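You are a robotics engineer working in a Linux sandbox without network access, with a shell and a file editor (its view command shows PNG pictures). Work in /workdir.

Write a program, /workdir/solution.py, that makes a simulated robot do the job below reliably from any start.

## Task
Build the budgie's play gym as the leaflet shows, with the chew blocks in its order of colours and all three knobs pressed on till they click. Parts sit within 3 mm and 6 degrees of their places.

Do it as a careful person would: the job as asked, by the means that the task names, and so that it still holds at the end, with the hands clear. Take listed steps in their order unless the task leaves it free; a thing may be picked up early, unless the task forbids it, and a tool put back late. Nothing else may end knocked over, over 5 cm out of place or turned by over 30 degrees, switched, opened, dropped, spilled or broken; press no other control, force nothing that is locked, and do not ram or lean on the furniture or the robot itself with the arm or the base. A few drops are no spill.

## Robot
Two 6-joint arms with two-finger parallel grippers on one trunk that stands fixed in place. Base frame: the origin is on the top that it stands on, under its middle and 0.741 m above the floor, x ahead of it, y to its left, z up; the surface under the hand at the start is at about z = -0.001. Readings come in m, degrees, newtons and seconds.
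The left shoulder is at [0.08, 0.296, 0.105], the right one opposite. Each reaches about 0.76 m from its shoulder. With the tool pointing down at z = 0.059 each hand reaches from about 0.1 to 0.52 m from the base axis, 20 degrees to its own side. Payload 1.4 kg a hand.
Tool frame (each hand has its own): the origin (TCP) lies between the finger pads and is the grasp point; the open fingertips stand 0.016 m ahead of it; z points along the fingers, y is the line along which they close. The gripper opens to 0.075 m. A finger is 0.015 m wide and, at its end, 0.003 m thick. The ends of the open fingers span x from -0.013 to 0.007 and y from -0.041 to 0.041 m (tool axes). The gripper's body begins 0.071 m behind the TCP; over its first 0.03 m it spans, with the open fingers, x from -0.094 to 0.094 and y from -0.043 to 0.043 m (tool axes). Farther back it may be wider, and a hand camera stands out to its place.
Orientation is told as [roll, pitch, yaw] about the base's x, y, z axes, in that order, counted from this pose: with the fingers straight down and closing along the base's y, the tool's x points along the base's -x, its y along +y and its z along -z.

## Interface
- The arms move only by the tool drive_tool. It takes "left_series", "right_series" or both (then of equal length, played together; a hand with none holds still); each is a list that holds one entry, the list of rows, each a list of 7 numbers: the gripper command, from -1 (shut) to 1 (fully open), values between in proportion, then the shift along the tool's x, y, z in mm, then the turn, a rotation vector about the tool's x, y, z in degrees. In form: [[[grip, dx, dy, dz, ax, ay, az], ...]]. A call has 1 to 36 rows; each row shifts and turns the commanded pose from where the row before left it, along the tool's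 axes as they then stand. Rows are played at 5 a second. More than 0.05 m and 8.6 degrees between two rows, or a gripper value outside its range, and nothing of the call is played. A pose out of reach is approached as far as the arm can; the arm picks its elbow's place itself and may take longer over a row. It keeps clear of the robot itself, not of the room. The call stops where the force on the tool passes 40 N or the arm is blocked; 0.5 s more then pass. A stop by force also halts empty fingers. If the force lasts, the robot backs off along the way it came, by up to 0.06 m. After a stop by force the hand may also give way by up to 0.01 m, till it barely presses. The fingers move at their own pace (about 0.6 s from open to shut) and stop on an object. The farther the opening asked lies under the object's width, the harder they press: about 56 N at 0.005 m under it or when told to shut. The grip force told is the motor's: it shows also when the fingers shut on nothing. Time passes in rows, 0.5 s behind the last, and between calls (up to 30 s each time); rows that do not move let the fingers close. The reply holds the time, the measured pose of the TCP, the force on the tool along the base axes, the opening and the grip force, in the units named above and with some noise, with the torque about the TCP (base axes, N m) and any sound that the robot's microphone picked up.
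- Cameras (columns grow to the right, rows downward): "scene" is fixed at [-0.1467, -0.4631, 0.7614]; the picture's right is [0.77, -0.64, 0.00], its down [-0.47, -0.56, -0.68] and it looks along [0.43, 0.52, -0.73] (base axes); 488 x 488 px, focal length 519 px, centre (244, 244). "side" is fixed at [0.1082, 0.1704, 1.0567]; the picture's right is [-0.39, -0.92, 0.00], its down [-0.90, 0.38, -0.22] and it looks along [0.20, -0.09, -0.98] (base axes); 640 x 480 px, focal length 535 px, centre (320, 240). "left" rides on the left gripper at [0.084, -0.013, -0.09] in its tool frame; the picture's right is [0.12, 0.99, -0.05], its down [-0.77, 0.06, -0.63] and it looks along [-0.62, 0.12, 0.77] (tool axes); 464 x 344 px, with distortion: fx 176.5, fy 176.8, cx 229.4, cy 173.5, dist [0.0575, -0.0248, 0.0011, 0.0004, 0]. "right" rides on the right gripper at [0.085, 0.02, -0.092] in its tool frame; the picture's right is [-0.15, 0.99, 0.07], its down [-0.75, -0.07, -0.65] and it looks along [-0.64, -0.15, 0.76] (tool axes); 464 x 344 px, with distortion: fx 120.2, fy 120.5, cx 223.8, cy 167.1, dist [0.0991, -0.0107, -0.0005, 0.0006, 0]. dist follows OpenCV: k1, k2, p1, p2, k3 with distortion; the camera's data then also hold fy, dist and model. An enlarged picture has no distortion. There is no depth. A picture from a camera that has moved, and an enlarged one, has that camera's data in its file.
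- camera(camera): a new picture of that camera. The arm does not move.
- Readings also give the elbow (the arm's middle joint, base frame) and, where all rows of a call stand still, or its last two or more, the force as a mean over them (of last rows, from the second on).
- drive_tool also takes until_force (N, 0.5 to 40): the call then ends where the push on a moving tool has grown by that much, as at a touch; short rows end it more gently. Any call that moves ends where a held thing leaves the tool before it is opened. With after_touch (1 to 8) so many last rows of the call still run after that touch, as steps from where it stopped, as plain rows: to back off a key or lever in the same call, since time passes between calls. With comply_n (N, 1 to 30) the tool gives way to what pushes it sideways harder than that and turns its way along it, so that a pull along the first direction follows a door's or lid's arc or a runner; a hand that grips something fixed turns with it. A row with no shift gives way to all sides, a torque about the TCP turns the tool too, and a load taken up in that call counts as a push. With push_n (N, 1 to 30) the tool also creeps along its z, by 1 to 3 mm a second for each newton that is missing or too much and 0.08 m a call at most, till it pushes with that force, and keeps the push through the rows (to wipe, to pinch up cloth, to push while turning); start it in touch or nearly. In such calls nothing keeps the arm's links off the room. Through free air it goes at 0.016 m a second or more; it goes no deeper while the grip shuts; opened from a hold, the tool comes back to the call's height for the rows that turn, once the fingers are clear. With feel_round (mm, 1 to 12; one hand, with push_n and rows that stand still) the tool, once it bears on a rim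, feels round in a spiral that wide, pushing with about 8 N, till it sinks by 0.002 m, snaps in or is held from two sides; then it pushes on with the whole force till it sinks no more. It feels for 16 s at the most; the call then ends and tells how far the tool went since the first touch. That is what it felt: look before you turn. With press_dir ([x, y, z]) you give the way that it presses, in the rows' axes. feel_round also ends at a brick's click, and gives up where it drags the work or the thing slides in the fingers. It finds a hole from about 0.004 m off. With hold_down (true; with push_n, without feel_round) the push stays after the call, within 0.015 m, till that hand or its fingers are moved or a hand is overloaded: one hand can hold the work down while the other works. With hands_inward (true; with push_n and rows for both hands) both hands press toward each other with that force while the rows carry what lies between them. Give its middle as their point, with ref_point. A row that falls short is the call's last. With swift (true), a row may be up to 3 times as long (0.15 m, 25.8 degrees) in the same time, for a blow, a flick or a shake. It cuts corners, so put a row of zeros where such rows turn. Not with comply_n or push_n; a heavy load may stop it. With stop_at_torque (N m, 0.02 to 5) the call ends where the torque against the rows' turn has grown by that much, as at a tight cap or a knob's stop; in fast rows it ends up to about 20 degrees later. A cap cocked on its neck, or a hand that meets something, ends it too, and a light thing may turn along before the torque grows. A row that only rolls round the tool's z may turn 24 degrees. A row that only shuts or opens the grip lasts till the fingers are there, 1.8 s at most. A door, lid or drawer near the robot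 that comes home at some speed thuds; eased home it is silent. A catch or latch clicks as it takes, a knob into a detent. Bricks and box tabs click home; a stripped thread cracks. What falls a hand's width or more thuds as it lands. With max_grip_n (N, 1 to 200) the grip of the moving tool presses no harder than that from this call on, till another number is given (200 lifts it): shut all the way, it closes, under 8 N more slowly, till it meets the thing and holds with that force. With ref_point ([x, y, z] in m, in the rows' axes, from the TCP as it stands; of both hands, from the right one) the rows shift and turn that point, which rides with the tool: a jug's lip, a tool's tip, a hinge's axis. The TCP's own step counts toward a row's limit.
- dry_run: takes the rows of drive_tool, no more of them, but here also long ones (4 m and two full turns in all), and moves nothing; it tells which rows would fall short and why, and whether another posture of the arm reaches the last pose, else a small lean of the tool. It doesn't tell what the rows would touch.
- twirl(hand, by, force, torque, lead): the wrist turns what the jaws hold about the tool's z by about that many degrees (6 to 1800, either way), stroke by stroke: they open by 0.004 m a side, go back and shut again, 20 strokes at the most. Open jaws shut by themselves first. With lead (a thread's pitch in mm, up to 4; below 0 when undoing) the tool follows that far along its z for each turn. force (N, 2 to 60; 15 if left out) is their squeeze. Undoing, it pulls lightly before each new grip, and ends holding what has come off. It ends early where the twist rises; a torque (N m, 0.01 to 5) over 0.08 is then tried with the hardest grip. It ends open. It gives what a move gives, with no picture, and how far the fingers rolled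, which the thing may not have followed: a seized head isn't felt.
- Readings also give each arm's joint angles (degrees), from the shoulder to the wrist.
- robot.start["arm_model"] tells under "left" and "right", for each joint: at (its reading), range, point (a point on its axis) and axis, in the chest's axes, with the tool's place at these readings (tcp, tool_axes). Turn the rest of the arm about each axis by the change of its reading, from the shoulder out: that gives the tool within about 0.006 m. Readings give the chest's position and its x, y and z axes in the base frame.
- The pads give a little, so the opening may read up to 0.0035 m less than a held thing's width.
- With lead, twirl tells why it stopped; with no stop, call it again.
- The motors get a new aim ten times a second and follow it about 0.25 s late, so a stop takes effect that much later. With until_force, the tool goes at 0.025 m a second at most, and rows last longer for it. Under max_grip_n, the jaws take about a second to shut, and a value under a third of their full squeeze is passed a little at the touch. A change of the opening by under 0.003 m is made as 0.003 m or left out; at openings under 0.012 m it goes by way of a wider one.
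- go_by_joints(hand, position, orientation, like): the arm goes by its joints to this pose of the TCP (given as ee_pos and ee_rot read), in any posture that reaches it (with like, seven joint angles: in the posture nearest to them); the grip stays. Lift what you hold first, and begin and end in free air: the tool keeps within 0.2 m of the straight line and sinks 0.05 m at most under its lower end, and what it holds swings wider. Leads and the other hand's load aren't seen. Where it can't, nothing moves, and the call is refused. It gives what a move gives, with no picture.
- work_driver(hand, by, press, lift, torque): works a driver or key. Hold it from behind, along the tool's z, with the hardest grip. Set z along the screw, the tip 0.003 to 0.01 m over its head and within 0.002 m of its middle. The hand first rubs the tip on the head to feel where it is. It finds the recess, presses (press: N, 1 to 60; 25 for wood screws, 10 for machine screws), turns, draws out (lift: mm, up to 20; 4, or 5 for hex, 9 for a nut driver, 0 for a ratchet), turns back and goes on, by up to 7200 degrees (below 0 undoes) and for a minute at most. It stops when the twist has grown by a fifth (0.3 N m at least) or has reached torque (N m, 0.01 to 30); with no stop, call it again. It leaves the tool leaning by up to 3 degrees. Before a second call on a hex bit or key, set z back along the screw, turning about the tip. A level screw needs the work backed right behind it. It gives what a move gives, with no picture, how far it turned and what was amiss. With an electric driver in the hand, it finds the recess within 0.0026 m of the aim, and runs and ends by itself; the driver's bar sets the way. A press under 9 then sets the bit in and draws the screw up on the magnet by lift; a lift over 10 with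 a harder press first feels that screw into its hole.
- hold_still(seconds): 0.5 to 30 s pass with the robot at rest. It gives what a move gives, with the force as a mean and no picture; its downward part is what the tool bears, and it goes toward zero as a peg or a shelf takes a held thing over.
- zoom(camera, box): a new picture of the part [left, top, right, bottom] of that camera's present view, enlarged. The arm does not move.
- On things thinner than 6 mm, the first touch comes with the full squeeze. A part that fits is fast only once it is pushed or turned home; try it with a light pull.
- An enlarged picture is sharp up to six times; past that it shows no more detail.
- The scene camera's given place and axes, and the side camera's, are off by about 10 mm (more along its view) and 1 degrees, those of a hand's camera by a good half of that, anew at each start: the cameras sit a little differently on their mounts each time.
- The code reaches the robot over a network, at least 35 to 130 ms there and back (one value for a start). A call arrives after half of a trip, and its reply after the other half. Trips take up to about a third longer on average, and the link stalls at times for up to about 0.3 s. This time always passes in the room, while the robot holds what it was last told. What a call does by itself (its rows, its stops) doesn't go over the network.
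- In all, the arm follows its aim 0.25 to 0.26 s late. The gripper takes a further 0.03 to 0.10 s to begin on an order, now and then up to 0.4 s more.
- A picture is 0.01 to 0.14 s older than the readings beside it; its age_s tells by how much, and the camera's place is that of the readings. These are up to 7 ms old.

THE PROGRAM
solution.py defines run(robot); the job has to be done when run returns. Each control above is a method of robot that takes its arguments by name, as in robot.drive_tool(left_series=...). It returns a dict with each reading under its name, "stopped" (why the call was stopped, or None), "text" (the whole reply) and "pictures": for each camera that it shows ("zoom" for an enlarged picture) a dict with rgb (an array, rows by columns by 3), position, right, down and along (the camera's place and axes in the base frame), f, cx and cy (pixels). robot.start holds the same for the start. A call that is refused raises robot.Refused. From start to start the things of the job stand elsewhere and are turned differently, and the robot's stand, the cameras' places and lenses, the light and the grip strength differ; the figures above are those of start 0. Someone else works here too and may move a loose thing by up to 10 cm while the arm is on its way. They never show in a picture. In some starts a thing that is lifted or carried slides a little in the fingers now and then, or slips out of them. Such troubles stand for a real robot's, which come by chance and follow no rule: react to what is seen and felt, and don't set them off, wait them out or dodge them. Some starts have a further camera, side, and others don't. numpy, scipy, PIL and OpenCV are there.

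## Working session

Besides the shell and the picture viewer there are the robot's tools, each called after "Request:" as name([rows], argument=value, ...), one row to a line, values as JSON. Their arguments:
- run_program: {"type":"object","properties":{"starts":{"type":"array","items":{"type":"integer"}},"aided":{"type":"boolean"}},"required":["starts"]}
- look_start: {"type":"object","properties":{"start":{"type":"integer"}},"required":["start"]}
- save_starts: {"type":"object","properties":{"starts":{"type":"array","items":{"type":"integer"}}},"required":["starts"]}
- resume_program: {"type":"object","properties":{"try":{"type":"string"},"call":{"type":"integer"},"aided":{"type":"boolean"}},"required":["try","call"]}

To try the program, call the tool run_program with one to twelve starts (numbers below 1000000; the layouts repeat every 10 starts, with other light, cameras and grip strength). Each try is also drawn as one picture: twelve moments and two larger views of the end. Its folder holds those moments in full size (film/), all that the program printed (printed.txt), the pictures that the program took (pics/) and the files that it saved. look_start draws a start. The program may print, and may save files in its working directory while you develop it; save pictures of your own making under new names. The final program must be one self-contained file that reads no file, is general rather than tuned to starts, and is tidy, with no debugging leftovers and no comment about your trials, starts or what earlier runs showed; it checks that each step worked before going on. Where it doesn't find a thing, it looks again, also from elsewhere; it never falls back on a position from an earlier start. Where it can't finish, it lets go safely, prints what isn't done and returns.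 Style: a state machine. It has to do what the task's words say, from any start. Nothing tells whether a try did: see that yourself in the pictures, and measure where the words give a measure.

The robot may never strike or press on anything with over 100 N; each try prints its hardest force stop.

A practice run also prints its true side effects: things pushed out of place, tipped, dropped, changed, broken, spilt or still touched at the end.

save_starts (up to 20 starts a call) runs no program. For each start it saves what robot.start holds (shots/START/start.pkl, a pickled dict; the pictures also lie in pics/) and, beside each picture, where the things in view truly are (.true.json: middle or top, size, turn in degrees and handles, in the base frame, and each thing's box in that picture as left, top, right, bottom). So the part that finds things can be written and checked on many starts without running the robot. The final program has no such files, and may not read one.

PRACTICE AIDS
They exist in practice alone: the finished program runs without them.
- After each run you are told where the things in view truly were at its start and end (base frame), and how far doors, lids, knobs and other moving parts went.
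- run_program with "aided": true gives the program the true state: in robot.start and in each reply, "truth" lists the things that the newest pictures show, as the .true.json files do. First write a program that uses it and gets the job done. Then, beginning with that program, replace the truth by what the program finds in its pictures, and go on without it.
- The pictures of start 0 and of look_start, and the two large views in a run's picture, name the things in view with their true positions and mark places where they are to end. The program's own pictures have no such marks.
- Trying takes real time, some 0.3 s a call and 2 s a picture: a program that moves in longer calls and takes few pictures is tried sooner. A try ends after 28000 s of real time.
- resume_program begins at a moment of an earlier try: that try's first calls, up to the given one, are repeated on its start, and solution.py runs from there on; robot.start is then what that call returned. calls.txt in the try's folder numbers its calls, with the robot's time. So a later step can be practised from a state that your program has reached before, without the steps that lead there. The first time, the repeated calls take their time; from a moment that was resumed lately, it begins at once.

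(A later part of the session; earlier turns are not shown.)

```bash
cd /workdir && cat src/k_fitter.py
```

```text
# ---------------------------------------------------------------- handling parts

HOVER, ENTRY = 0.0045, 0.007
SHOULDER_JOINT, FINE_JOINTS = 1, [1, 3, 4, 5]
WIGGLE = turns(Z, 6)[:, :3, 0]
HOOK_WEIGHTS = np.array([1, 1, 0.3, 0.01, 0.04, 0.04])


class Fitter:
    def __init__(self, gauge, planner):
        self.gauge, self.planner, self.world = gauge, planner, gauge.world

    def vantage(self, arm, T):
        """Joint angles a little way back from a tool pose, with the hand as clear of things as it can be."""
        ups, backs = corners((0, 0.015, 0.03), (0.03, 0.045, 0.06), [0]).T[:2]
        q = joints_for(arm.hand, np.array([shifted(T, up * Z) @ pose(-back * Z) for up, back in zip(ups, backs)]))
        gaps = self.world.gaps(arm, q, arm.opening, self.world.obstacles())[0]
        return q[np.argmax(np.minimum(gaps, 0.022) - 0.1 * ups - 0.05 * backs - (arm.room(q) < DEG))]

    def sight(self, arm, part, off):
        """Measures a part that is about to be picked up."""
        expected = part.T
        if not (self.gauge.group(arm, part.base, part.box, off).share(part) > 0.42 if part.base else self.gauge.loose(arm, part, off)):
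            part.T = expected
            raise Lost(part.base or part)
        moved = offset(part.T, expected, part.shape.middle)
        log('  moved',moved/spread(1,1))
        if norm(moved[:3]) > 14 * MM or norm(moved[3:]) > 10 * DEG:
            raise Setback(f"the {part.name} has moved")

    def close_in(self, arm, T):
        """Brings the open fingers to a pose. Where they stay to one side of it, they draw back and aim past it."""
        aim = T
        for attempt in range(3):
            miss = (inverse(T) @ arm.T)[:3, 3]
            if attempt and norm(miss[:2]) > 3 * MM:
                aim = aim @ pose(-0.6 * miss * [1, 1, 0])
                arm.glide(aim @ pose(-0.01 * Z), aim)
            elif norm(miss) > 1.6 * MM:
                arm.glide(aim)
        if norm(offset(arm.T, T)[:3]) > 9 * MM:
            raise Setback("the fingers did not get round the part")

    def pick(self, plan):
        arm, part, to_tool = plan.arm, plan.part, inverse(plan.hold)
        arm.opening = plan.grip.width + PICK_SLACK
        self.world.go(arm, self.vantage(arm, part.T @ to_tool))
        self.sight(arm, part, 6)
        arm.glide(part.T @ to_tool @ pose(-STANDOFF * Z), part.T @ to_tool)
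        self.sight(arm, part, 1.5)
        self.close_in(arm, part.T @ to_tool)
        log('  settled',twist(inverse(part.T@to_tool)@arm.T)/spread(1,1))
        arm.grip(0)
        log('  width %.1f of %.1f'%(arm.width*1e3,plan.grip.width*1e3))
        if abs(arm.width + MM - plan.grip.width) > 3 * MM:
            arm.grip(plan.grip.width + PICK_SLACK)
            raise Setback(f"the fingers missed the {part.name}")
        arm.held, arm.hold, arm.first_hold, part.base, part.seat = part, plan.hold, plan.hold, None, None
        arm.glide(shifted(arm.T, self.planner.rise(part, part.T) * Z))
        self.check_hold(arm)

    def shove(self, part):
        """Pushes a part that can't be gripped where it lies a little way over the table."""
        arm, poses = self.planner.shove(part)
        on_part, arm.opening = inverse(part.T) @ poses, SHOVING_WIDTH
        self.world.go(arm, self.vantage(arm, poses[1]))
        self.sight(arm, part, 6)
        arm.glide(*part.T @ on_part[:2])
        arm.glide(*part.T @ on_part[2:], speed=0.04)
        stroke = unit(poses[-1, :3, 3] - poses[-2, :3, 3])
        arm.glide(shifted(arm.T, -0.01 * stroke), shifted(arm.T, 0.04 * Z - 0.01 * stroke))
        part.T = shifted(part.T, STROKE * stroke)

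    def check_hold(self, arm, views=()):
        """Measures the held part, and tells whether it is seen and whether it still sits about as it did."""
        before = arm.hold
        seen = self.gauge.hold(arm, views)
        log('  hold',seen,twist(arm.hold@inverse(before))/spread(1,1))
        return seen, norm(rotvec(arm.hold @ inverse(before))) < 4 * DEG

    def costs(self, arm, berth):
        return self.planner.rate(arm, arm.held, berth, arm.hold[None], np.array([arm.width]), RELEASE_SLACK)[0]

    def carry(self, arm, berth):
        """Takes the held part to the outer end of the berth's best way, and returns that way's number."""
        for _ in range(3):
            costs = self.costs(arm, berth)
            if not np.isfinite(costs).any():
                break
            self.world.go(arm, joints_for(arm.hand, berth.ways[costs.argmin(), -1] @ inverse(arm.hold)))
            if self.check_hold(arm)[1]:
                return costs.argmin()
        raise Setback(f"the {arm.held.name} sits badly in the fingers")

    def look(self, arm, place, number, off=0):
        """Measures the held part against its place, and returns the way to it."""
        part = arm.held
        points = apply(shifted(goal_of(self.world, place), place.depth * self.world.scale * MM * Z), part.shape.box)
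        if "post" in place.name:
            points[:, 2] = np.minimum(points[:, 2], points[:, 2].min() + 0.03)
        else:
            points = np.vstack([points, part.box])
        fit = self.gauge.group(arm, self.world.board, points, off)
        needed = [below.part for below in place.supports if off or "knob" in place.name]
        if fit.share(self.world.board, *self.world.riders(self.world.board)) < 0.5 or any(map(fit.lacks, needed)):
            raise Lost(self.world.board)
        if fit.share(part) < 0.66 and not all(self.check_hold(arm, [view for view, body in fit.pairs if body is part])):
            raise Setback(f"the {part.name} is not seen to sit in the fingers as it did")
        way = self.planner.berth_in(place, part).ways[number]
        log('  seen',offset(part.T,way[0])/spread(1,1),TRUE(part))
        return way

    def trim(self, arm, mouth):
        """The turns of the shoulder and the wrist that bring the held part to a pose, and by how much
        it would miss if the shoulder alone turned."""
        part = arm.held
        foot = np.r_[part.middle[:2], part.box[:, 2].min()]
        levers = np.r_[1, 1, 1, 0.02, 0.02, 0.7 * norm((part.box - foot)[:, :2]).max()]
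        wanted = -offset(part.T, mouth, apply(inverse(part.T), foot)) * levers
        J, change = jacobian(arm.hand, arm.q, foot) * levers[:, None], np.zeros(6)
        change[FINE_JOINTS] = np.linalg.lstsq(J[:, FINE_JOINTS], wanted, rcond=None)[0]
        return change, norm((wanted - J[:, SHOULDER_JOINT] * wanted[2] / J[2, SHOULDER_JOINT])[[0, 1, 5]])

    def dip(self, arm, q, distance):
        """The joint angles with the shoulder alone turned till the held part is so much lower."""
        return q - np.eye(6)[SHOULDER_JOINT] * distance / jacobian(arm.hand, q, arm.held.middle)[2, SHOULDER_JOINT]

    def aim(self, arm, place, number, way, bias):
        """Lines the part up just over its place. The big joints move in jerks, so the wrist makes the last corrections."""
        for attempt in range(5):
            hover = self.dip(arm, joints_for(arm.hand, shifted(way[1], bias) @ inverse(arm.hold)), -HOVER)
            for _ in range(2):
                if np.any(np.abs(hover - arm.q)[:3] > 0.45 * DEG) or arm.held.T[2, 3] < way[1, 2, 3] + 1.5 * MM:
                    arm.glide(tool_pose(arm.hand, hover))
            for _ in range(4 if attempt else 0):
                change, miss = self.trim(arm, shifted(way[1], bias))
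                if miss > 0.5 * MM:
                    arm.flex(change[3:])
            way = self.look(arm, place, number)
            log('  miss %.2f'%(1e3*self.trim(arm, shifted(way[1], bias))[1]))
            if self.trim(arm, shifted(way[1], bias))[1] < (0.55 + 0.15 * attempt) * MM:
                break
        return way

    def enter(self, arm, way):
        """Lowers the part into the mouth of its place, rocking it lightly if it stays on the rim."""
        part = arm.held
        commands = arm.commands_for(np.linspace(arm.q, self.dip(arm, arm.q, part.T[2, 3] - way[1, 2, 3] + ENTRY), 5)[1:])[0]
        arm.play(commands)
        log('  entered',offset(part.T,way[1])/spread(1,1))
        if part.T[2, 3] > way[1, 2, 3] - 3 * MM:
            arm.lean(commands[-1], part.middle, [*(2 * WIGGLE), *(3 * WIGGLE[::-1] - 2 * Z), -Z], 1)
            log('  rocked',offset(part.T,way[1])/spread(1,1))
        return part.T[2, 3] < way[1, 2, 3] - 3 * MM

    def push_home(self, arm, place, number, way):
        """Slides the part down to its seat, and tells whether it got there."""
        part = arm.held
        seat = shifted(way[0], offset(part.T, way[0])[:3] * [0.5, 0.5, 0])
        path = arm.paced(arm.line(seat @ inverse(arm.hold)), 0.04)
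        commands = arm.commands_for(path)[0]
        for rows in np.array_split(np.arange(len(path)), 1 + int((part.T[2, 3] - seat[2, 3]) / 0.02)):
            arm.play(commands[rows])
            log('  down',offset(part.T,way[0])/spread(1,1))
            if arm.T[2, 3] > tool_pose(arm.hand, path[rows[-1]])[2, 3] + 0.015:
                return False
        for push, rock in ((3, WIGGLE[:0]), (7, 1.5 * WIGGLE), (14, 2 * WIGGLE[::-1])):
            arm.lean(commands[-1], part.middle, [*(rock - push * Z), -push * Z])
            log('  pushed',offset(part.T,way[0])/spread(1,1))
            arm.relax()
            if -self.look(arm, place, number)[0, 2, 3] + part.T[2, 3] < 2 * MM:
                return True
        return False

    def press_on(self, arm, place, number, way):
        """Presses a knob that sits on its pin harder and harder, and tells whether it clicked."""
        part, clicked = arm.held, arm.clicked
        arm.relax()
        way = self.look(arm, place, number)
        if norm(offset(part.T, way[1])[:2]) > 2 * MM or part.T[2, 3] > way[1, 2, 3] - 2 * MM:
            return False
        rest = arm.command
        for push in range(4, 40, 4):
            before = part.middle
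            if not clicked:
                arm.lean(rest, part.middle, [-push * Z], 3)
                clicked = arm.clicked
                log('  pushed',push,offset(part.T,way[0])/spread(1,1),arm.reply[arm.hand+'_contact_force'],TRUE(part))
            if norm(part.middle - before) > 9 * MM:
                break
        arm.relax()
        self.look(arm, place, number)
        return clicked

    def insert(self, arm, place):
        part = arm.held
        number = self.carry(arm, self.planner.berth_in(place, part))
        way = self.look(arm, place, number, 4)
        for bias in (0 * Z, 0 * Z, *(1.5 * MM * turns(Z, 4)[[0, 2, 1, 3], :3, 0])):
            way = self.aim(arm, place, number, way, bias)
            if self.enter(arm, way) and (self.press_on if "knob" in place.name else self.push_home)(arm, place, number, way):
                return self.leave(arm, place, number)
            arm.relax()
            arm.glide(shifted(arm.T, (way[1, 2, 3] + HOVER - part.T[2, 3]) * Z))
        raise Setback(f"the {part.name} would not go in")

    def steer(self, arm, place, number, stages, tolerance=1.5 * MM, bias=0.0):
        """Takes the swing through stages of its way and sets its hooks true with the wrist, `bias` toward their tips.
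        Returns how far the hooks are off, along the swing's own axes."""
        swing, hooks = arm.held, HOOK_SEAT * self.world.scale * MM * Z

        def miss():
            return twist(inverse(way[stages[-1]] @ pose(hooks - bias * Y)) @ swing.T @ pose(hooks))

        way = self.planner.berth_in(place, swing).ways[number]
        arm.glide(*way[stages] @ pose(-bias * Y) @ inverse(arm.hold), speed=0.05)
        for _ in range(3):
            for _ in range(3):
                if norm(miss() * HOOK_WEIGHTS) > tolerance:
                    arm.correct(swing.T @ pose(hooks), miss(), HOOK_WEIGHTS)
            way = self.look(arm, place, number)
            log('  stage',stages,miss()/spread(1,1))
            if norm(miss() * HOOK_WEIGHTS) < 1.5 * tolerance:
                break
        return miss()[:3]

    def hang(self, arm, place):
        """Brings the swing's hooks round the beam and lets it down. If that fails, they go back the way they came."""
        number = self.carry(arm, self.planner.berth_in(place, arm.held))
        self.look(arm, place, number, 4)
        try:
            self.steer(arm, place, number, [8], 3 * MM)
            self.steer(arm, place, number, [7, 6, 5, 4], 2 * MM)
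            for bias in (0, 2 * MM, -2 * MM):
                self.steer(arm, place, number, [3], bias=bias)
                if self.steer(arm, place, number, [2], 3 * MM, bias)[2] < 5 * MM and self.steer(arm, place, number, [1, 0], MM)[2] < 5 * MM:
                    return self.leave(arm, place, number)
                self.steer(arm, place, number, [2, 3, 4], 3 * MM)
            raise Setback("the swing's hooks would not go round the beam")
        finally:
            if arm.held:
                way = self.planner.berth_in(place, arm.held).ways[number]
                arm.glide(*way[norm(way[:, :3, 3] - arm.held.T[:3, 3]).argmin():] @ inverse(arm.hold), speed=0.05)

    def let_go(self, arm):
        """Opens the fingers as far as they have room, and draws them away."""
        widths = arm.width + MM + RELEASE_SLACK * np.array([1, 1.7, 2.5])
        gaps = self.world.gaps(arm, np.tile(arm.q, (3, 1)), widths, self.world.obstacles())[0]
        arm.held = None
        arm.grip(widths[gaps > min(gaps[0] - 0.1 * MM, 5 * MM)].max())
        self.withdraw(arm)

    def withdraw(self, arm):
        arm.glide(arm.T @ pose(-STANDOFF * Z), tool_pose(arm.hand, self.vantage(arm, arm.T)))

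    def back_off(self, arm):
        """Gets a hand out from among things: backward with open fingers, or straight up with any part but the swing,
        whose hooks could catch on the beam."""
        arm.relax()
        if arm.held and arm.held.name != "swing":
            arm.glide(shifted(arm.T, self.planner.rise(arm.held, arm.held.T) * Z))
        elif not arm.held and min(self.world.gaps(arm, arm.q[None], arm.width, self.world.obstacles())) < 0.015:
            self.world.travel(arm, self.vantage(arm, arm.T))

    def leave(self, arm, place, number):
        """Lets go of a part in its place and checks that it stays there."""
        part = arm.held
        self.let_go(arm)
        if not self.confirm(part, place, number, None if part.name == "swing" else arm):
            raise Setback(f"the {part.name} did not stay in its place")

    def confirm(self, part, place, number=0, arm=None):
        """Looks whether a part sits in a place, and if so counts it as fitted. Else it is loose or lost."""
        host = place.hosts[0][0].part if len(place.hosts) == 1 else self.world.board
        part.T = goal_of(self.world, place) @ part.kind.symmetries[number % len(part.kind.symmetries)]
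        part.base, part.seat = self.world.board, Link(part, PLAY.get(part.name, SNUG), host)
        seen = False
        try:
            seen = self.gauge.on_seat(part, arm)
        finally:
            if seen and (part.in_place or part.name == "swing"):
                place.part = part
            else:
                part.T, part.base, part.seat = part.T if seen else None, None, None
        return place.part is part

    def reach_for(self, part, shift=0 * X):
        """Takes open fingers near a fitted part and measures it. Returns the plan to touch it."""
        plan = self.planner.touch(part, part.home @ pose(shift))
        log('  touch',plan.cost,plan.arm.hand)
        if plan.cost > 14:
            raise Setback(f"there is no room to set the {part.name} true")
        plan.arm.opening = plan.grip.width + PICK_SLACK + 4 * MM
        self.world.go(plan.arm, self.vantage(plan.arm, part.home @ pose(shift) @ inverse(plan.hold)))
        self.sight(plan.arm, part, 5)
        return plan

    def square(self, block):
        """Turns a block square to the board by closing the fingers on it."""
        plan = self.reach_for(block)
        arm, to_tool = plan.arm, inverse(plan.hold)
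        arm.glide(block.home @ to_tool @ pose(-STANDOFF * Z), block.home @ to_tool)
        self.sight(arm, block, 1.5)
        self.close_in(arm, block.home @ to_tool)
        arm.grip(plan.grip.width - 3 * MM)
        self.let_go(arm)

    def centre(self, swing):
        """Slides the swing to the beam's middle: the fingers straddle the beam between the hooks and push one along."""
        way = -np.sign(swing.deviation[0]) * X
        plan = self.reach_for(swing, 0.02 * way)
        arm, opening = plan.arm, plan.arm.opening
        stations = nudges(np.outer(np.arange(0, 0.04, 0.5 * MM), np.r_[way, 0, 0, 0])) @ inverse(plan.hold)
        centres, radii, _ = arm.balls(joints_for(arm.hand, swing.T @ stations), plan.grip.width)
        to_tool = stations[np.argmax(clearance(centres, [swing], radii).min(1) < 4 * MM)]
        arm.glide(swing.T @ to_tool @ pose(-STANDOFF * Z), swing.T @ to_tool)
        self.sight(arm, swing, 1.5)
        self.close_in(arm, swing.T @ to_tool)
        arm.grip(plan.grip.width)
        for _ in range(8):
            self.sight(arm, swing, 0)
            log('  centring',swing.deviation/spread(1,1),offset(arm.T,swing.T@to_tool)/spread(1,1),TRUE(swing))
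            if swing.deviation[:3] @ way > -0.7 * MM:
                break
            arm.correct(shifted(swing.T, arm.T[:3, 3] - swing.T[:3, 3]), np.clip(swing.deviation, -3 * MM, 3 * MM) * np.eye(6)[0], HOOK_WEIGHTS)
        arm.grip(opening)
        self.withdraw(arm)

    def set_down(self, arm, spot=None):
        """Lays the held part on the table, at the spot if that suits the way it is held."""
        part, offers = arm.held, []
        for T in [spot] * (spot is not None) + [*self.planner.free_places(part)]:
            offers.append((self.costs(arm, berth := self.planner.berth_at(part, T)).min(), berth))
            if offers[-1][0] < 6:
                break
        if not offers:
            raise Setback("there is no free place on the table")
        berth = min(offers, key=lambda offer: offer[0])[1]
        T = berth.ways[self.carry(arm, berth), 0]
        commands = arm.commands_for(arm.paced(arm.line(T @ inverse(arm.hold)), 0.04))[0]
        arm.play(commands)
        arm.lean(commands[-1], part.middle, [-1.5 * Z])
        arm.relax()
        part.T = T
        self.let_go(arm)

    def lower(self, arm):
        """Lets the held part down onto whatever lies under it."""
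        drops = np.arange(0, 0.5, MM)
        points = apply(arm.held.T, arm.held.shape.skin) - drops[:, None, None] * Z
        gaps = np.minimum(clearance(points, self.world.obstacles()), points[..., 2] - self.world.rig.table).min(1)
        arm.glide(shifted(arm.T, -drops[np.argmax(gaps < MM)] * Z))
        self.let_go(arm)
```

```bash
cd /workdir && cat src/z_job.py
```

```text
# ---------------------------------------------------------------- the state machine

PATIENCE = 8  # setbacks in a row before the job is given up
MOST_STEPS = 300


class State(Enum):
    WAKE = auto()
    CALIBRATE = auto()
    READ = auto()
    SURVEY = auto()
    CHOOSE = auto()
    SHOVE = auto()
    PICK = auto()
    SET_DOWN = auto()
    FIT = auto()
    INSPECT = auto()
    SET_TRUE = auto()
    RECOVER = auto()
    GIVE_UP = auto()
    DONE = auto()


class Job:
    """Each state is a method that does its step, checks it and returns the next state."""

    def __init__(self, robot):
        self.robot, self.rig = robot, Rig()
        self.arms = {hand: Arm(robot, hand, self.rig) for hand in HANDS}
        self.world = World(self.rig, self.arms)
        self.eyes, self.planner = Eyes(robot, self.world), Planner(self.world)
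        self.gauge = Gauge(self.eyes)
        self.fitter = Fitter(self.gauge, self.planner)
        self.places, self.plan, self.last_seen = [], None, None
        self.setbacks, self.interrupted, self.trued = [], None, []

    @property
    def place(self):
        """The next place to fill."""
        return next((place for place in self.places if not place.part), None)

    def run(self, state=State.WAKE):
        for _ in range(MOST_STEPS):
            if state is State.DONE:
                return
            log('STATE',state.name,CHECKPOINT(self,state))
            try:
                state = getattr(self, state.name.lower())()
            except (Setback, self.robot.Refused) as setback:
                print(f"{state.name}: {setback}")
                log('SETBACK',setback)
                self.setbacks.append(setback)
                if isinstance(setback, Lost) and setback.thing in self.world.parts:
                    self.forget(setback.thing)
                self.interrupted = self.interrupted if state is State.RECOVER else state
                state = State.RECOVER if len(self.setbacks) <= PATIENCE else State.GIVE_UP
        self.give_up()

    def spares(self):
        """The parts at hand that suit the next place."""
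        return [part for part in self.world.standing() if self.place.takes(part) and part.base is not self.world.board]

    def require(self, things, near=None):
        if not self.eyes.find(things, near):
            raise Setback("not found: " + ", ".join(thing.name for thing in things if thing.T is None))

    def forget(self, thing):
        """Notes that a thing has to be looked for, and so has all that was fitted onto it."""
        if thing.T is not None:
            self.last_seen = thing.middle
            thing.missed_at.append(thing.middle)
        thing.base, thing.seat = None, None
        self.world.put(thing, None)
        for place in self.places:
            if place.part and (place.part is thing or not all(below.part for below in place.supports)):
                place.part.T, place.part.base, place.part.seat, place.part = None, None, None, None

    def take_stock(self, base):
        """Forgets the board or the rack if it has gone, or else those things on it that have.
        Returns the parts that weren't seen but must be there, since others rest on them."""
        unseen, proven = self.gauge.missing(base), []
        for place in reversed(self.places):
            if place.part and (place.part not in unseen or place.part in proven):
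                proven += [below.part for below in place.supports]
        for thing in [base] if base in unseen else [thing for thing in unseen if thing not in proven]:
            log('GONE',thing.name)
            self.forget(thing)
        return [thing for thing in unseen if thing in proven]

    def park(self):
        for arm in self.arms.values():
            self.world.park(arm)

    def wake(self):
        """Draws the hands back and finds how their cameras sit."""
        for arm in self.arms.values():
            bearing = arm.q[0] / DEG * np.sign(ARM_BASE[arm.hand][1])
            drawn_back = posture(arm.hand, bearing, 0.2, max(arm.T[2, 3], 0.17), 8)
            arm.follow(arm.paced(np.linspace(arm.q, drawn_back, 30), 0.15))
        for arm in self.arms.values():
            for bearing in (20, -20, 55):
                self.world.travel(arm, posture(arm.hand, bearing, 0.17, 0.13, -12))
                if self.eyes.calibrate_mount(arm):
                    break
            self.world.park(arm)
        return State.CALIBRATE

    def calibrate(self):
        """Finds the board, the rack and the leaflet, and learns the arms' errors from how they see the board."""
        world, eyes = self.world, self.eyes
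        for count in (6, 6):
            self.require([world.board])
            for arm in self.arms.values():
                for camera in eyes.fixed:
                    eyes.sight_board(camera)
                eyes.calibrate_arm(arm, count)
                eyes.choose_rest(arm)
                world.park(arm)
            world.rescale()
            self.require([world.rack, world.leaflet], 0.5 * X)
        return State.READ

    def read(self):
        colours = self.eyes.read_order()
        print("The blocks go on in this order:", ", ".join(colours))
        self.places = leaflet_places(colours)
        return State.SURVEY

    def survey(self):
        """Finds whatever is not found yet. A part that was lost may have dropped into its place."""
        self.park()
        self.require([self.world.board, self.world.rack], self.last_seen)
        if self.plan and self.plan.part.T is None and self.place and self.place.takes(self.plan.part):
            if norm((self.last_seen - goal_of(self.world, self.place)[:3, 3])[:2]) < 0.08:
                self.fitter.confirm(self.plan.part, self.place)
        self.eyes.find(self.world.parts, self.last_seen, thorough=self.plan is not None)
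        if self.plan and self.plan.arm.held:
            return State.FIT if self.plan.stopover is None and self.place.takes(self.plan.part) else State.SET_DOWN
        if self.place and not self.spares():
            raise Setback(f"no {self.place.name} is to be found")
        return State.CHOOSE

    def choose(self):
        """Picks the part, the arm and the grip for the next place."""
        if self.place is None:
            return State.INSPECT
        if not self.spares():
            return State.SURVEY
        plans = [self.planner.plan(part, self.planner.berth_in(self.place, part), 0.7 * len(self.setbacks)) for part in self.spares()]
        self.plan = min(plans, key=lambda plan: plan.cost)
        log('PLACE',self.place.name,self.plan.arm.hand,'%.1f'%self.plan.cost,'stopover' if self.plan.stopover is not None else '')
        fumbling = self.interrupted is State.PICK and len(self.setbacks) in (3, 6)
        if not self.plan.part.base and (fumbling or not np.isfinite(self.plan.cost)):
            return State.SHOVE
        if not np.isfinite(self.plan.cost):
            raise Lost(self.plan.part.base)
        return State.PICK

    def shove(self):
        self.interrupted = None
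        self.fitter.shove(self.plan.part)
        self.last_seen, self.plan.part.T = self.plan.part.middle, None
        return State.SURVEY

    def pick(self):
        self.fitter.pick(self.plan)
        return State.FIT if self.plan.stopover is None else State.SET_DOWN

    def set_down(self):
        self.fitter.set_down(self.plan.arm, self.plan.stopover)
        return State.CHOOSE

    def fit(self):
        self.last_seen = goal_of(self.world, self.place)[:3, 3]
        (self.fitter.hang if self.place.name == "swing" else self.fitter.insert)(self.plan.arm, self.place)
        self.setbacks.clear()
        return State.CHOOSE

    def inspect(self):
        """Looks the finished gym over and takes the hands away."""
        unseen = self.take_stock(self.world.board)
        if self.place:
            raise Setback(f"the {self.place.name} is no longer in its place")
        if untrue := [place.part for place in self.places if place.part.needs_truing and self.trued.count(place.part) < 3]:
            self.trued.append(untrue[0])
            return State.SET_TRUE
        self.park()
        askew = [place.name for place in self.places if place.part in unseen or not place.part.in_place]
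        log('FINAL',*['%s %.1f/%.0f'%(p.name[-4:],norm(p.part.deviation[:3])*1e3,norm(p.part.deviation[3:])/DEG) for p in self.places])
        print(f"Built, but not seen to sit true: {', '.join(askew)}" if askew else "The play gym is built.")
        return State.DONE

    def set_true(self):
        (self.fitter.centre if self.trued[-1].name == "swing" else self.fitter.square)(self.trued[-1])
        return State.INSPECT

    def recover(self):
        """Frees the hands and works out what has to be found again."""
        setback = self.setbacks[-1]
        for arm in self.arms.values():
            self.fitter.back_off(arm)
        if not self.places:
            return self.interrupted
        if not isinstance(setback, Lost):
            return State.SET_DOWN if self.plan and self.plan.arm.held and len(self.setbacks) % 2 == 0 else State.SURVEY
        if setback.thing.T is not None:
            self.take_stock(setback.thing)
        return State.SURVEY

    def give_up(self):
        """Lays down what the hands hold, takes them away and tells what is left."""
        fitter = self.fitter
        for arm in self.arms.values():
            with suppress(Setback, self.robot.Refused):
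                fitter.back_off(arm)
            for get_rid_of_part in (fitter.set_down, fitter.set_down, fitter.lower, fitter.let_go):
                with suppress(Setback, self.robot.Refused):
                    if arm.held:
                        get_rid_of_part(arm)
            with suppress(Setback, self.robot.Refused):
                self.world.park(arm)
        left = [place.name for place in self.places or leaflet_places(BLOCK_COLOURS) if not place.part]
        print("Not done:", ", ".join(left) or "the last check")
        return State.DONE


def run(robot):
    Job(robot).run()
```

```bash
cd /workdir && cat src/e_arm.py src/f_parts.py src/j_gauge.py
```

```text
# ---------------------------------------------------------------- moving an arm

WIDE_OPEN, FINGER_MARGIN = 0.075, 0.7 * MM
ROW_TIME = 0.2
DRAG_BY_LOAD = np.array([0.13, 0.13, 0.13, 0.3, 0.7, 0.7]) * DEG  # for each newton metre


class Setback(Exception):
    """Something did not go as planned; the state machine takes stock and tries again."""


class Lost(Setback):
    def __init__(self, thing):
        super().__init__(f"the {thing.name} is not where it was")
        self.thing = thing


class Arm:
    """One arm. Its poses and joint angles are true ones, unless they are called readings or commands."""

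    def __init__(self, robot, hand, rig):
        self.robot, self.hand, self.rig = robot, hand, rig
        self.note(robot.start)
        self.command, self.adrift, self.opening = self.reading, True, WIDE_OPEN
        self.told_mount = inverse(tool_pose(hand, self.reading)) @ camera_pose(robot.start["pictures"][hand])
        self.mount = self.told_mount
        self.drag, self.sag = np.array([0.3, 0.25, 0.25, 0.65, 0.6, 0.7]) * DEG, np.zeros(6)
        self.held, self.hold, self.first_hold = None, None, None

    def note(self, reply):
        T = pose(reply[f"{self.hand}_ee_pos"])
        T[:3, :3] = Rotation.from_euler("xyz", reply[f"{self.hand}_ee_rot"], degrees=True).as_matrix() * [-1, 1, -1]
        self.reading, self.width, self.reply = joints_for(self.hand, T), reply[f"{self.hand}_width"], reply

    @property
    def T(self):
        return self.rig.true_pose(self.hand, self.reading)

    @property
    def q(self):
        return joints_for(self.hand, self.T)

    @property
    def clicked(self):
        return any(sound in (self.reply.get("heard") or "") for sound in ("snap", "click"))

    def room(self, q):
        """How far the readings of the tightest joint are from the end of its range."""
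        return joint_room(self.rig.readings(self.hand, q, 1))

    def gripper(self, T):
        """The fingers, then the rest of the gripper, with the tool at T."""
        return [Body("gripper", shapes[side], T @ pose(side * self.width / 2 * Y), margin=FINGER_MARGIN)
                for shapes in (FINGERS, SLIDES) for side in (1, -1)] + [Body("gripper", PALM, T, margin=3 * MM)]

    def bodies(self, q=None):
        T, points, axes = arm_chain(self.hand, self.q if q is None else q)
        limbs = [Body("arm", limb, frame_from(points[k], axes[1], unit(points[k + 1] - points[k])), margin=8 * MM)
                 for k, limb in enumerate(LIMBS, 1)]
        motor = Body("arm", WRIST_MOTOR, frame_from(points[4], axes[1], -axes[4]), margin=4 * MM)
        return self.gripper(T) + limbs + [motor, Body("camera", CAMERA, T @ self.mount)]

    def balls(self, q, width, laden=False):
        """Centres and radii of balls that fill the hand, its load and the forearm, and their distances from the upper arm."""
        T, points, axes = arm_chain(self.hand, q)
        own = np.vstack([HAND_BALLS, [*apply(self.mount, -0.011 * Z), 0.022, 0]])
        if laden and self.held:
            own = np.vstack([own, np.pad(apply(self.hold, self.held.shape.skin), ((0, 0), (0, 2)))])
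        centres = apply(T, own[:, :3]) + T[:, None, :3, 1] * (np.reshape(width, (-1, 1)) * own[:, 4])[..., None]
        shoulder, upper = points[:, 1:2], points[:, 2:3] - points[:, 1:2]
        along = np.clip(((centres - shoulder) * upper).sum(-1, keepdims=True) / UPPER_ARM ** 2, 0, 1)
        apart = norm(centres - shoulder - along * upper) - 0.057
        forearm = points[:, 2:3] + np.linspace(0, 1, 6)[:, None] * (points[:, 3:4] - points[:, 2:3])
        wrist = points[:, 4:5] - np.array([[0], [0.04], [0.068]]) * axes[:, 4:5]
        return (np.concatenate([centres, forearm, wrist], 1), np.r_[own[:, 3], np.full(6, 0.05), 0.045, 0.04, 0.04],
                np.pad(apart, ((0, 0), (0, 9)), constant_values=1))

    def steps(self, path):
        """The tool's shift and turn from each set of joint angles to the next."""
        poses = tool_pose(self.hand, path)
        return twist(inverse(poses[:-1]) @ poses[1:])

    def anchor(self):
        """Commands the pose that is read. Rows count from the commanded pose, and after a halt that isn't known."""
        position, orientation, like = (self.reply[f"{self.hand}_{name}"] for name in ("ee_pos", "ee_rot", "joint angles"))
        with suppress(self.robot.Refused):
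            self.note(self.reply)
            reply = self.robot.go_by_joints(hand=self.hand, position=position, orientation=orientation, like=like)
            self.command, self.adrift = self.reading, bool(reply["stopped"])
            self.note(reply)
        log('  anchor',self.adrift,(self.command-self.reading)/DEG)

    def play(self, commands):
        """Sends a row for each set of commanded joint angles, or several where one would be too long."""
        if self.adrift:
            self.anchor()
        stops = np.vstack([self.command, np.clip(commands, JOINT_LOW, JOINT_HIGH)])
        cuts = 1 + (norm(self.steps(stops).reshape(-1, 2, 3)) / [0.047, 8.1 * DEG]).max(1).astype(int)
        commands = np.vstack([np.linspace(a, b, cut + 1)[1:] for a, b, cut in zip(stops, stops[1:], cuts)])
        rows = np.insert(self.steps(np.vstack([self.command, commands])) / spread(1, 1), 0, 2 * self.opening / WIDE_OPEN - 1, 1)
        for first in range(0, len(rows), 36):
            self.note(self.robot.drive_tool(**{f"{self.hand}_series": [rows[first:first + 36].tolist()]}))
            self.command = commands[:first + 36][-1]
            if self.held:
                self.held.T = self.T @ self.hold
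            halt = self.reply["stopped"] or ("out of reach" in self.reply["text"] and "a pose was out of reach")
            if halt:
                log('HALT',[l for l in self.reply['text'].split('\n') if 'reach' in l],self.command/DEG,self.reading/DEG)
                self.command, self.adrift = self.reading, True
            if self.held and self.width < 4 * MM:
                dropped, self.held = self.held, None
                raise Lost(dropped)
            if halt:
                raise Setback(halt)

    def slack(self, readings, ways):
        """How far the commands must lead the readings to overcome the joints' friction."""
        return self.sag + ways * (self.drag + DRAG_BY_LOAD * np.abs(weight_torques(self.hand, readings)))

    def commands_for(self, path):
        """Commands that take the joints along a path, and the way in which each joint moves last (0 if it stays)."""
        readings = self.rig.readings(self.hand, path)
        turning, way, ways = self.reading, np.zeros(6), []
        for reading in readings:
            way = np.where(np.abs(reading - turning) > 0.1 * DEG, np.sign(reading - turning), way)
            turning = np.where((reading - turning) * way > 0, reading, turning)
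            ways.append(way)
        ways = np.array(ways)
        return np.where(ways != 0, readings + self.slack(readings, ways), self.command), way

    def follow(self, path):
        """Moves through free air along a path of joint angles, and learns the joints' friction from where they stop."""
        before = self.reading
        commands, way = self.commands_for(path)
        self.play(np.vstack([commands, commands[-1]]))
        log(None,self.hand,*way,*weight_torques(self.hand,self.reading),*(self.command-self.reading)/DEG,*(self.reading-before)/DEG,*self.slack(self.reading,way)/DEG,*self.reading/DEG)
        miss = (self.command - self.reading - self.slack(self.reading, way)) * (np.abs(self.reading - before) > 1.5 * DEG)
        miss = np.clip(miss, -0.6 * DEG, 0.6 * DEG)
        self.sag, self.drag = self.sag + 0.15 * miss, np.maximum(self.drag + 0.15 * way * miss, 0)

    def flex(self, turn):
        """Turns the wrist's three joints by small angles. One that already lags far behind its command keeps that lag."""
        turn = np.r_[0, 0, 0, turn]
        way = np.sign(turn) * (np.abs(turn) > 0.07 * DEG)
        lead = way * np.maximum(way * self.slack(self.reading, 0.8 * way), way * (self.command - self.reading))
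        self.play(np.tile(np.where(way != 0, self.reading + turn + lead, self.command), (2, 1)))

    def correct(self, T, miss, weights):
        """Undoes with the wrist a small miss of a frame T that rides on the hand, told along that frame's axes."""
        J = np.kron(np.eye(2), T[:3, :3].T) @ jacobian(self.hand, self.q, T[:3, 3])
        self.flex(np.linalg.lstsq(J[:, 3:] * weights[:, None], -miss * weights, rcond=0.15)[0])

    def paced(self, path, speed):
        """Picks rows from a fine path so that the tool starts and stops gently. The speed may differ from step to step."""
        steps = self.steps(path)
        marks = np.r_[0, np.cumsum(np.maximum(norm(steps[:, :3]), 0.38 * norm(steps[:, 3:])) / speed + 1e-9)]
        count = int(np.ceil(marks[-1] / ROW_TIME + 1.7))
        strides = np.minimum(np.minimum(np.arange(1, count + 1) / 2, (np.arange(count, 0, -1) - 0.5) / 2.5), 1)
        return np.stack([np.interp(np.cumsum(strides) / strides.sum() * marks[-1], marks, joint) for joint in path.T], 1)

    def line(self, *poses):
        """A fine path of joint angles from here through the poses."""
        legs = [between(a, b, np.linspace(0, 1, 12)) for a, b in zip((self.T, *poses), poses)]
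        return joints_for(self.hand, np.concatenate(legs))

    def glide(self, *poses, speed=0.06):
        self.follow(self.paced(self.line(*poses), speed))

    def lean(self, rest, point, forces, rows=2):
        """Presses with one force after another at a point of the tool, which rests at the commanded joints `rest`."""
        stops = [self.command, *(rest + leaning_on(self.hand, self.q, point, force) for force in forces)]
        self.play(np.vstack([np.linspace(a, b, rows + 1)[1:] for a, b in zip(stops, stops[1:])]))

    def relax(self):
        """Stops pressing on whatever the tool touches."""
        for _ in range(1 + (np.abs(self.command - self.reading).max() > 4 * DEG)):
            self.play(np.linspace(self.command, self.reading + self.sag, 4)[1:])

    def grip(self, opening):
        self.opening = float(np.clip(opening, 0, WIDE_OPEN))
        self.play(self.command[None])


# ---------------------------------------------------------------- the things on the table, and how they can be gripped

UPRIGHT = np.eye(4)
LEANS = (-33, -22, -11, 0, 10, 20, 30, 38, 45)
STEEP_LEANS = (-60, -45, 53, 62, 75)


@dataclass
class Grip:
    T: np.ndarray  # the tool's pose on the part
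    width: float
    cost: float


def pinches(scale, point, across, down, width, depth, leans=LEANS, cants=(0,), cost=0.0):
    """Grips that close along `across` on a point, with the fingertips `depth` farther down than it.
    They lean about the closing line; on a round rod they may also cant about the rod."""
    grips = []
    for lean, cant in itertools.product(np.multiply(leans, DEG), np.multiply(cants, DEG)):
        spare = depth * scale - 6 * abs(np.sin(lean)) - width / 2 * abs(np.sin(cant))
        overlap = np.clip(spare / max(np.cos(lean), 0.5), 3, 15)
        T = frame_from(np.multiply(point, scale * MM), across, down) @ spin(X, cant) @ spin(Y, -lean)
        awkward = cost + 0.8 * (lean - 10 * DEG) ** 2 + 8 * cant ** 2
        grips.append(Grip(T @ pose((-MM, 0, (overlap - 16) * MM)), width * scale * MM, awkward))
    return grips


class Kind:
    """What things of one kind share. Of the ways that it may rest on a level top, the first is the usual one;
    `patch` is the size in square millimetres that its colour shows in a picture, around the point `anchor`,
    `mark` is the piece of it that is looked for first, and `touches` are the grips that set it true once it is fitted."""

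    def __init__(self, scale, pieces, patch, symmetries=(UPRIGHT,), rests=(UPRIGHT,), grips=(), touches=(), anchor=None, mark=None):
        self.shape, self.mark, self.patch = Shape(pieces, scale), Shape(mark or pieces, scale), patch * MM ** 2
        self.symmetries, self.grips, self.touches = np.array(symmetries), sum(grips, []), sum(touches, [])
        self.anchor = self.shape.middle if anchor is None else np.multiply(anchor, scale * MM)
        self.rests = [shifted(T, -np.r_[apply(T, self.anchor)[:2], apply(T, self.shape.points)[:, 2].min()]) for T in rests]


def kit(s):
    """The kinds of things by name, at the scale s."""
    lying, over, all_round, ways = spin(X, np.pi / 2), spin(X, np.pi), turns(Z, 24), (1, -1)
    every_lean, high_leans = LEANS + STEEP_LEANS, (-60, -30, -15, 0, 10, 20, 30, 40, 50, 60, 75, 90)
    slanting = (-75, -60, -45, -30, 30, 45, 53, 62, 75)

    def knob(radius, height):
        grips = [pinches(s, (0, 0, 0.5 * height), Y, -Z, 2 * radius, 0.5 * height - 3, every_lean),
                 pinches(s, (0, 0, 0.4 * height), Y, Z, 2 * radius, 7, (-45, -30, 40, 50, 60), cost=1)]
        return Kind(s, knob_pieces(radius, height), 3.6 * radius ** 2, all_round, (UPRIGHT, lying, over), grips)

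    return {
        "board": Kind(s, board_pieces(), 36000, anchor=(0, 0, 24)),
        "rack": Kind(s, rack_pieces(), 15000, anchor=(0, -2, 18), mark=rack_pieces()[:1]),
        "leaflet": Kind(1, leaflet_pieces(), 5500, anchor=apply(PAGE, (120.7, 45, 0)), mark=plan_pieces()),
        "ball": Kind(1, ball_pieces(), 3200, all_round, anchor=(0, 0, 35)),
        "ladder side": Kind(s, side_pieces(), 4500, rests=(lying, inverse(lying), UPRIGHT), anchor=(10, 0, 32), grips=[
            *(pinches(s, (33, 0, 66), way * Y, -Z, 9.8, 10, every_lean) for way in ways),
            *(pinches(s, (35.9, 0, 76), way * X, -Z, 35.8, 12, every_lean, cost=0.3) for way in ways)]),
        "rung": Kind(s, rung_pieces(), 900, products(all_round, turns(Y, 2)), (lying,), [
            pinches(s, (0, 0, -z), X, -Y, 14, 5.5, cost=z / 40) for z in (2, 7, 12)]),
        "chew post": Kind(s, post_pieces(116.5, 34), 1300, all_round, (lying,), [
            *(pinches(s, (0, 0, z), Y, -Z, 10, 14, high_leans, cost=z / 100) for z in (65, 85, 103)),
            pinches(s, (0, 0, 70), Y, -Z, 10, 8, (-75, -60, 60, 75), cost=1.5)]),
        "swing post": Kind(s, post_pieces(192, 170), 3000, all_round, (lying,), [
            *(pinches(s, (0, 0, z), Y, -Z, 18, 14, high_leans, cost=z / 100) for z in (100, 120, 140, 158)),
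            pinches(s, (0, 0, 110), Y, -Z, 18, 8, (-75, -60, 60, 75, 90), cost=2)]),
        "cup": Kind(s, cup_pieces(), 1100, all_round, (UPRIGHT, lying, over), [
            pinches(s, (0, 0, 27), Y, -Z, 44, 11, every_lean), pinches(s, (0, 0, 10), Y, Z, 44, 11, every_lean, cost=1)]),
        "block": Kind(s, pierced_pieces(0, 30, 18), 1000, products(turns(Z, 4), turns(X, 2)), (UPRIGHT, lying), [
            pinches(s, (0, 0, 3), Y, -Z, 30, 9, every_lean)], [pinches(s, (0, 0, 0), Y, -Z, 30, 9, slanting)]),
        "purple knob": knob(10, 20.5),
        "red knob": knob(12, 24),
        "beam": Kind(s, beam_pieces(), 2300, products(turns(Z, 2), turns(X, 2)), (UPRIGHT, lying), [
            pinches(s, (x, 0, 0), Y, -Z, 12, 5, cants=(-18, -9, 0, 9, 18), cost=abs(x) / 15) for x in (0, 25)]),
        "swing": Kind(s, swing_pieces(), 1100, rests=(spin(X, -86.5 * DEG), spin(X, 87.4 * DEG)), anchor=(0, 0, 0), grips=[
            pinches(s, (x, 0, 0), way * Z, face * Y, 14, 5.5, (-20, 0, 15, 30), (-22, 0, 22), abs(x) / 60)
            for way in ways for face in ways for x in (-20, 0, 20)], touches=[
            pinches(s, (0, 0, HOOK_SEAT), way * Y, -Z, 15, 12, cants=(-30, -15, 0, 15, 30)) for way in ways])}


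class Thing(Body):
    """A thing of the job. Its pose is None while it is not found; `base` is the board or rack that carries it,
    and `seat` tells how it sits there. `missed_at` lists where it was expected and not seen."""

    def __init__(self, name, colour):
        super().__init__(name, None, colour=colour)
        self.kind, self.base, self.seat, self.missed_at = None, None, None, []

    @property
    def home(self):
        return self.seat.parent.T @ self.seat.mean

    @property
    def deviation(self):
        return offset(self.seat.relative(), self.seat.mean, self.shape.middle)

    @property
    def in_place(self):
        return norm(self.deviation[:3]) < 3 * MM and norm(self.deviation[3:]) < 6 * DEG

    @property
    def needs_truing(self):
        """Whether it is a block that has turned on its post, or the swing and has slid along its beam."""
        return self.name == "block" and abs(self.deviation[5]) > 4.3 * DEG or self.name == "swing" and abs(self.deviation[0]) > 1.7 * MM


# How loosely a part sits where it belongs.
PLAY = {"ladder side": leeway(0.4, (1.5, 0.2, 0.3)), "rung": leeway((0.6, 0.6, 2), 0.7), "block": leeway(0.5, (0.5, 0.5, 6)),
        "beam": leeway((1.5, 1.5, 0.5), (2, 0.3, 1)), "swing": leeway((3, 1, 0.7), (2, 0.5, 0.7), pose(HOOK_SEAT * MM * Z))}
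SNUG = leeway((0.3, 0.3, 0.5), 0.6)
BLOCK_COLOURS = ("blue", "orange", "green", "pink")
THINGS = ([("board", "wood"), ("rack", "rack"), ("leaflet", None), ("ball", "lime")]
          + [("ladder side", "green")] * 2 + [("rung", "wood")] * 3 + [("swing post", "wood")] * 2 + [("red knob", "red")] * 2
          + [("block", colour) for colour in BLOCK_COLOURS]
          + [("chew post", "wood"), ("beam", "wood"), ("cup", "white"), ("purple knob", "purple"), ("swing", "yellow")])


# ---------------------------------------------------------------- measuring at close range

def level_frame(body, point):
    """Level axes at a point, told in a body's frame."""
    return inverse(body.T) @ pose(point)


def grip_link(arm):
    """How a held part may sit: it can slide and swivel between the pads, and a bar can also roll."""
    room = leeway((1.2, 0.3, 1.2), (0.35, 1.5, 0.35), inverse(arm.hold))
    roll = np.r_[0, 0, 0, X] * 3 * DEG * (arm.held.name in ("beam", "swing"))
    slid = twist(inverse(arm.T) @ arm.held.T @ inverse(arm.first_hold)) * [1, 0, 1, 0, 1, 0]
    return Link(arm.held, np.linalg.cholesky(room @ room.T + np.outer(roll, roll)), mean=arm.T @ pose(slid[:3], slid[3:]) @ arm.first_hold)


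SIGHTED = {"ladder side": 0.42}  # seen edge-on, it shows less of its outline than other parts


class Gauge:
    """Measures with a hand's camera. The tool's pose counts as exact, so things end where they lie as seen from it."""

    def __init__(self, eyes):
        self.eyes, self.world = eyes, eyes.world

    def loose(self, arm, part, off):
        """Measures a part that lies by itself, about `off` millimetres from where it is thought to be."""
        view, others = self.eyes.snap(arm.hand, part.box, (10 + 2 * off) * MM), self.world.standing()
        level = level_frame(part, part.middle)
        turn = 1 if abs(part.T[2, 2]) < 0.9 or len(part.kind.symmetries) < 24 else 0.01
        expected, best = part.T, (0, part.T)
        for off in (off, off, 1.5 * off):
            search([(view, part)], part, [expected], leeway((off, off, off / 3), (0, 0, off * turn), level), others)
            share = Fit([(view, part)], [Link(part, leeway(2, (0.4, 0.4, 2 * turn), level))], others).share(part)
            best = max(best, (share, part.T), key=lambda entry: entry[0])
            if share > 0.7:
                break
        part.T = best[1]
        return best[0] > SIGHTED.get(part.name, 0.55)

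    def hold(self, arm, views=()):
        """Measures how the part sits in the fingers, even if it has slid, in the given views or a new one."""
        part, others, best = arm.held, self.world.standing(), (0.5, None)
        pairs = [(view, part) for view in views or [self.eyes.snap(arm.hand, part.box, 0.02)]]
        for slide, swivel in ((0, 0), (2, 3), (5, 10), (10, 25)):
            if slide:
                search(pairs, part, [arm.T @ arm.hold], leeway((slide, 0, slide), (0, swivel, 0), inverse(arm.hold)), others)
            share = Fit(pairs, [grip_link(arm)], others).share(part)
            best = max(best, (share - slide ** 0.5 / 30, part.T), key=lambda entry: entry[0])
            if best[0] > 0.8:
                break
        if best[1] is not None:
            arm.hold = inverse(arm.T) @ best[1]
        part.T = arm.T @ arm.hold
        return best[1] is not None

    def second_views(self, points, others):
        """Close pictures of points over the board by those fixed cameras that can see them, each with its camera's link."""
        board, eyes = self.world.board, self.eyes
        for camera in eyes.fixed:
            frame, T = eyes.frames[camera], eyes.fixed_pose(camera)
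            arms = [body for arm in self.world.arms.values() for body in arm.bodies()]
            if camera in self.world.rig.sightings and hidden_by(arms + FIXTURES, T[:3, 3], points).mean() < 0.6:
                view = eyes.snap(camera, points, 0.04)
                frame.T = board.T @ inverse(self.world.rig.board) @ T
                yield view, Link(frame, leeway(2, 0.3, level_frame(frame, points.mean(0))), board)

    def group(self, arm, base, points, off=0, unsure=None):
        """Measures the board or the rack, all that it carries and the part in the hand, most closely near the points.
        The base may be `off` millimetres away, and the part `unsure` may sit farther from its seat than usual."""
        world, held = self.world, [arm.held] if arm.held else []
        views = [self.eyes.snap(arm.hand, base.box, 0.02), self.eyes.snap(arm.hand, points, 0.015)]
        riders, level, others = world.riders(base), level_frame(base, points.mean(0)), world.standing() + held
        if arm.held:
            arm.held.T = arm.T @ arm.hold
        if off:
            search([(views[0], body) for body in (base, *riders)], base, [base.T], leeway((off, off, 2), (0.7, 0.7, off / 3), level), others, 300)
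        links = [Link(base, leeway((3, 3, 2), 1, level), mean=levelled(base.T, world.rig.table))]
        links += [part.seat for part in riders] + [grip_link(arm) for _ in held]
        for view, link in self.second_views(points, others) if base is world.board else ():
            views.append(view)
            links.append(link)
        if unsure:
            search([(view, unsure) for view in views[:2]], unsure, [unsure.T], 1.5 * unsure.seat.leeway, others)
        fit = Fit(list(itertools.product(views, (base, *riders, *held))), links, others, (0.6, 0.3, 0.1, 0))
        if arm.held:
            arm.hold = inverse(arm.T) @ arm.held.T
        return fit

    def missing(self, base):
        """Looks the board or the rack over from several sides, and returns those of it and its riders that aren't there."""
        group = [base, *self.world.riders(base)]
        points, best = np.array([body.middle for body in group] + [*base.box]), {}
        for _ in range(4):
            fit = self.group(self.world.arms[self.eyes.face(points)], base, points, 8)
            best |= {body: max(fit.share(body), best.get(body, 0)) for body in group if len(fit.hits(body)) > 40}
            unseen = [body.box for body in group if best.get(body, 0) < 0.6]
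            if not unseen:
                break
            points = np.vstack(unseen)
        return [body for body, share in best.items() if share < (0.6 if body is base else 0.45)]

    def on_seat(self, part, arm=None):
        """Whether a part is seen at its seat on the board, by the given arm from where it is or else from elsewhere."""
        best = 0
        for look in range(3):
            far = look > 0 or arm is None
            viewer = self.world.arms[self.eyes.face(part.box)] if far else arm
            part.T = part.home
            share = self.group(viewer, self.world.board, part.box, 5 * far, part if far else None).share(part)
            log('  sits %.2f'%share,part.deviation/spread(1,1),TRUE(part))
            best = max(best, share)
            if share > 0.6 and part.in_place:
                break
        return best > 0.58
```

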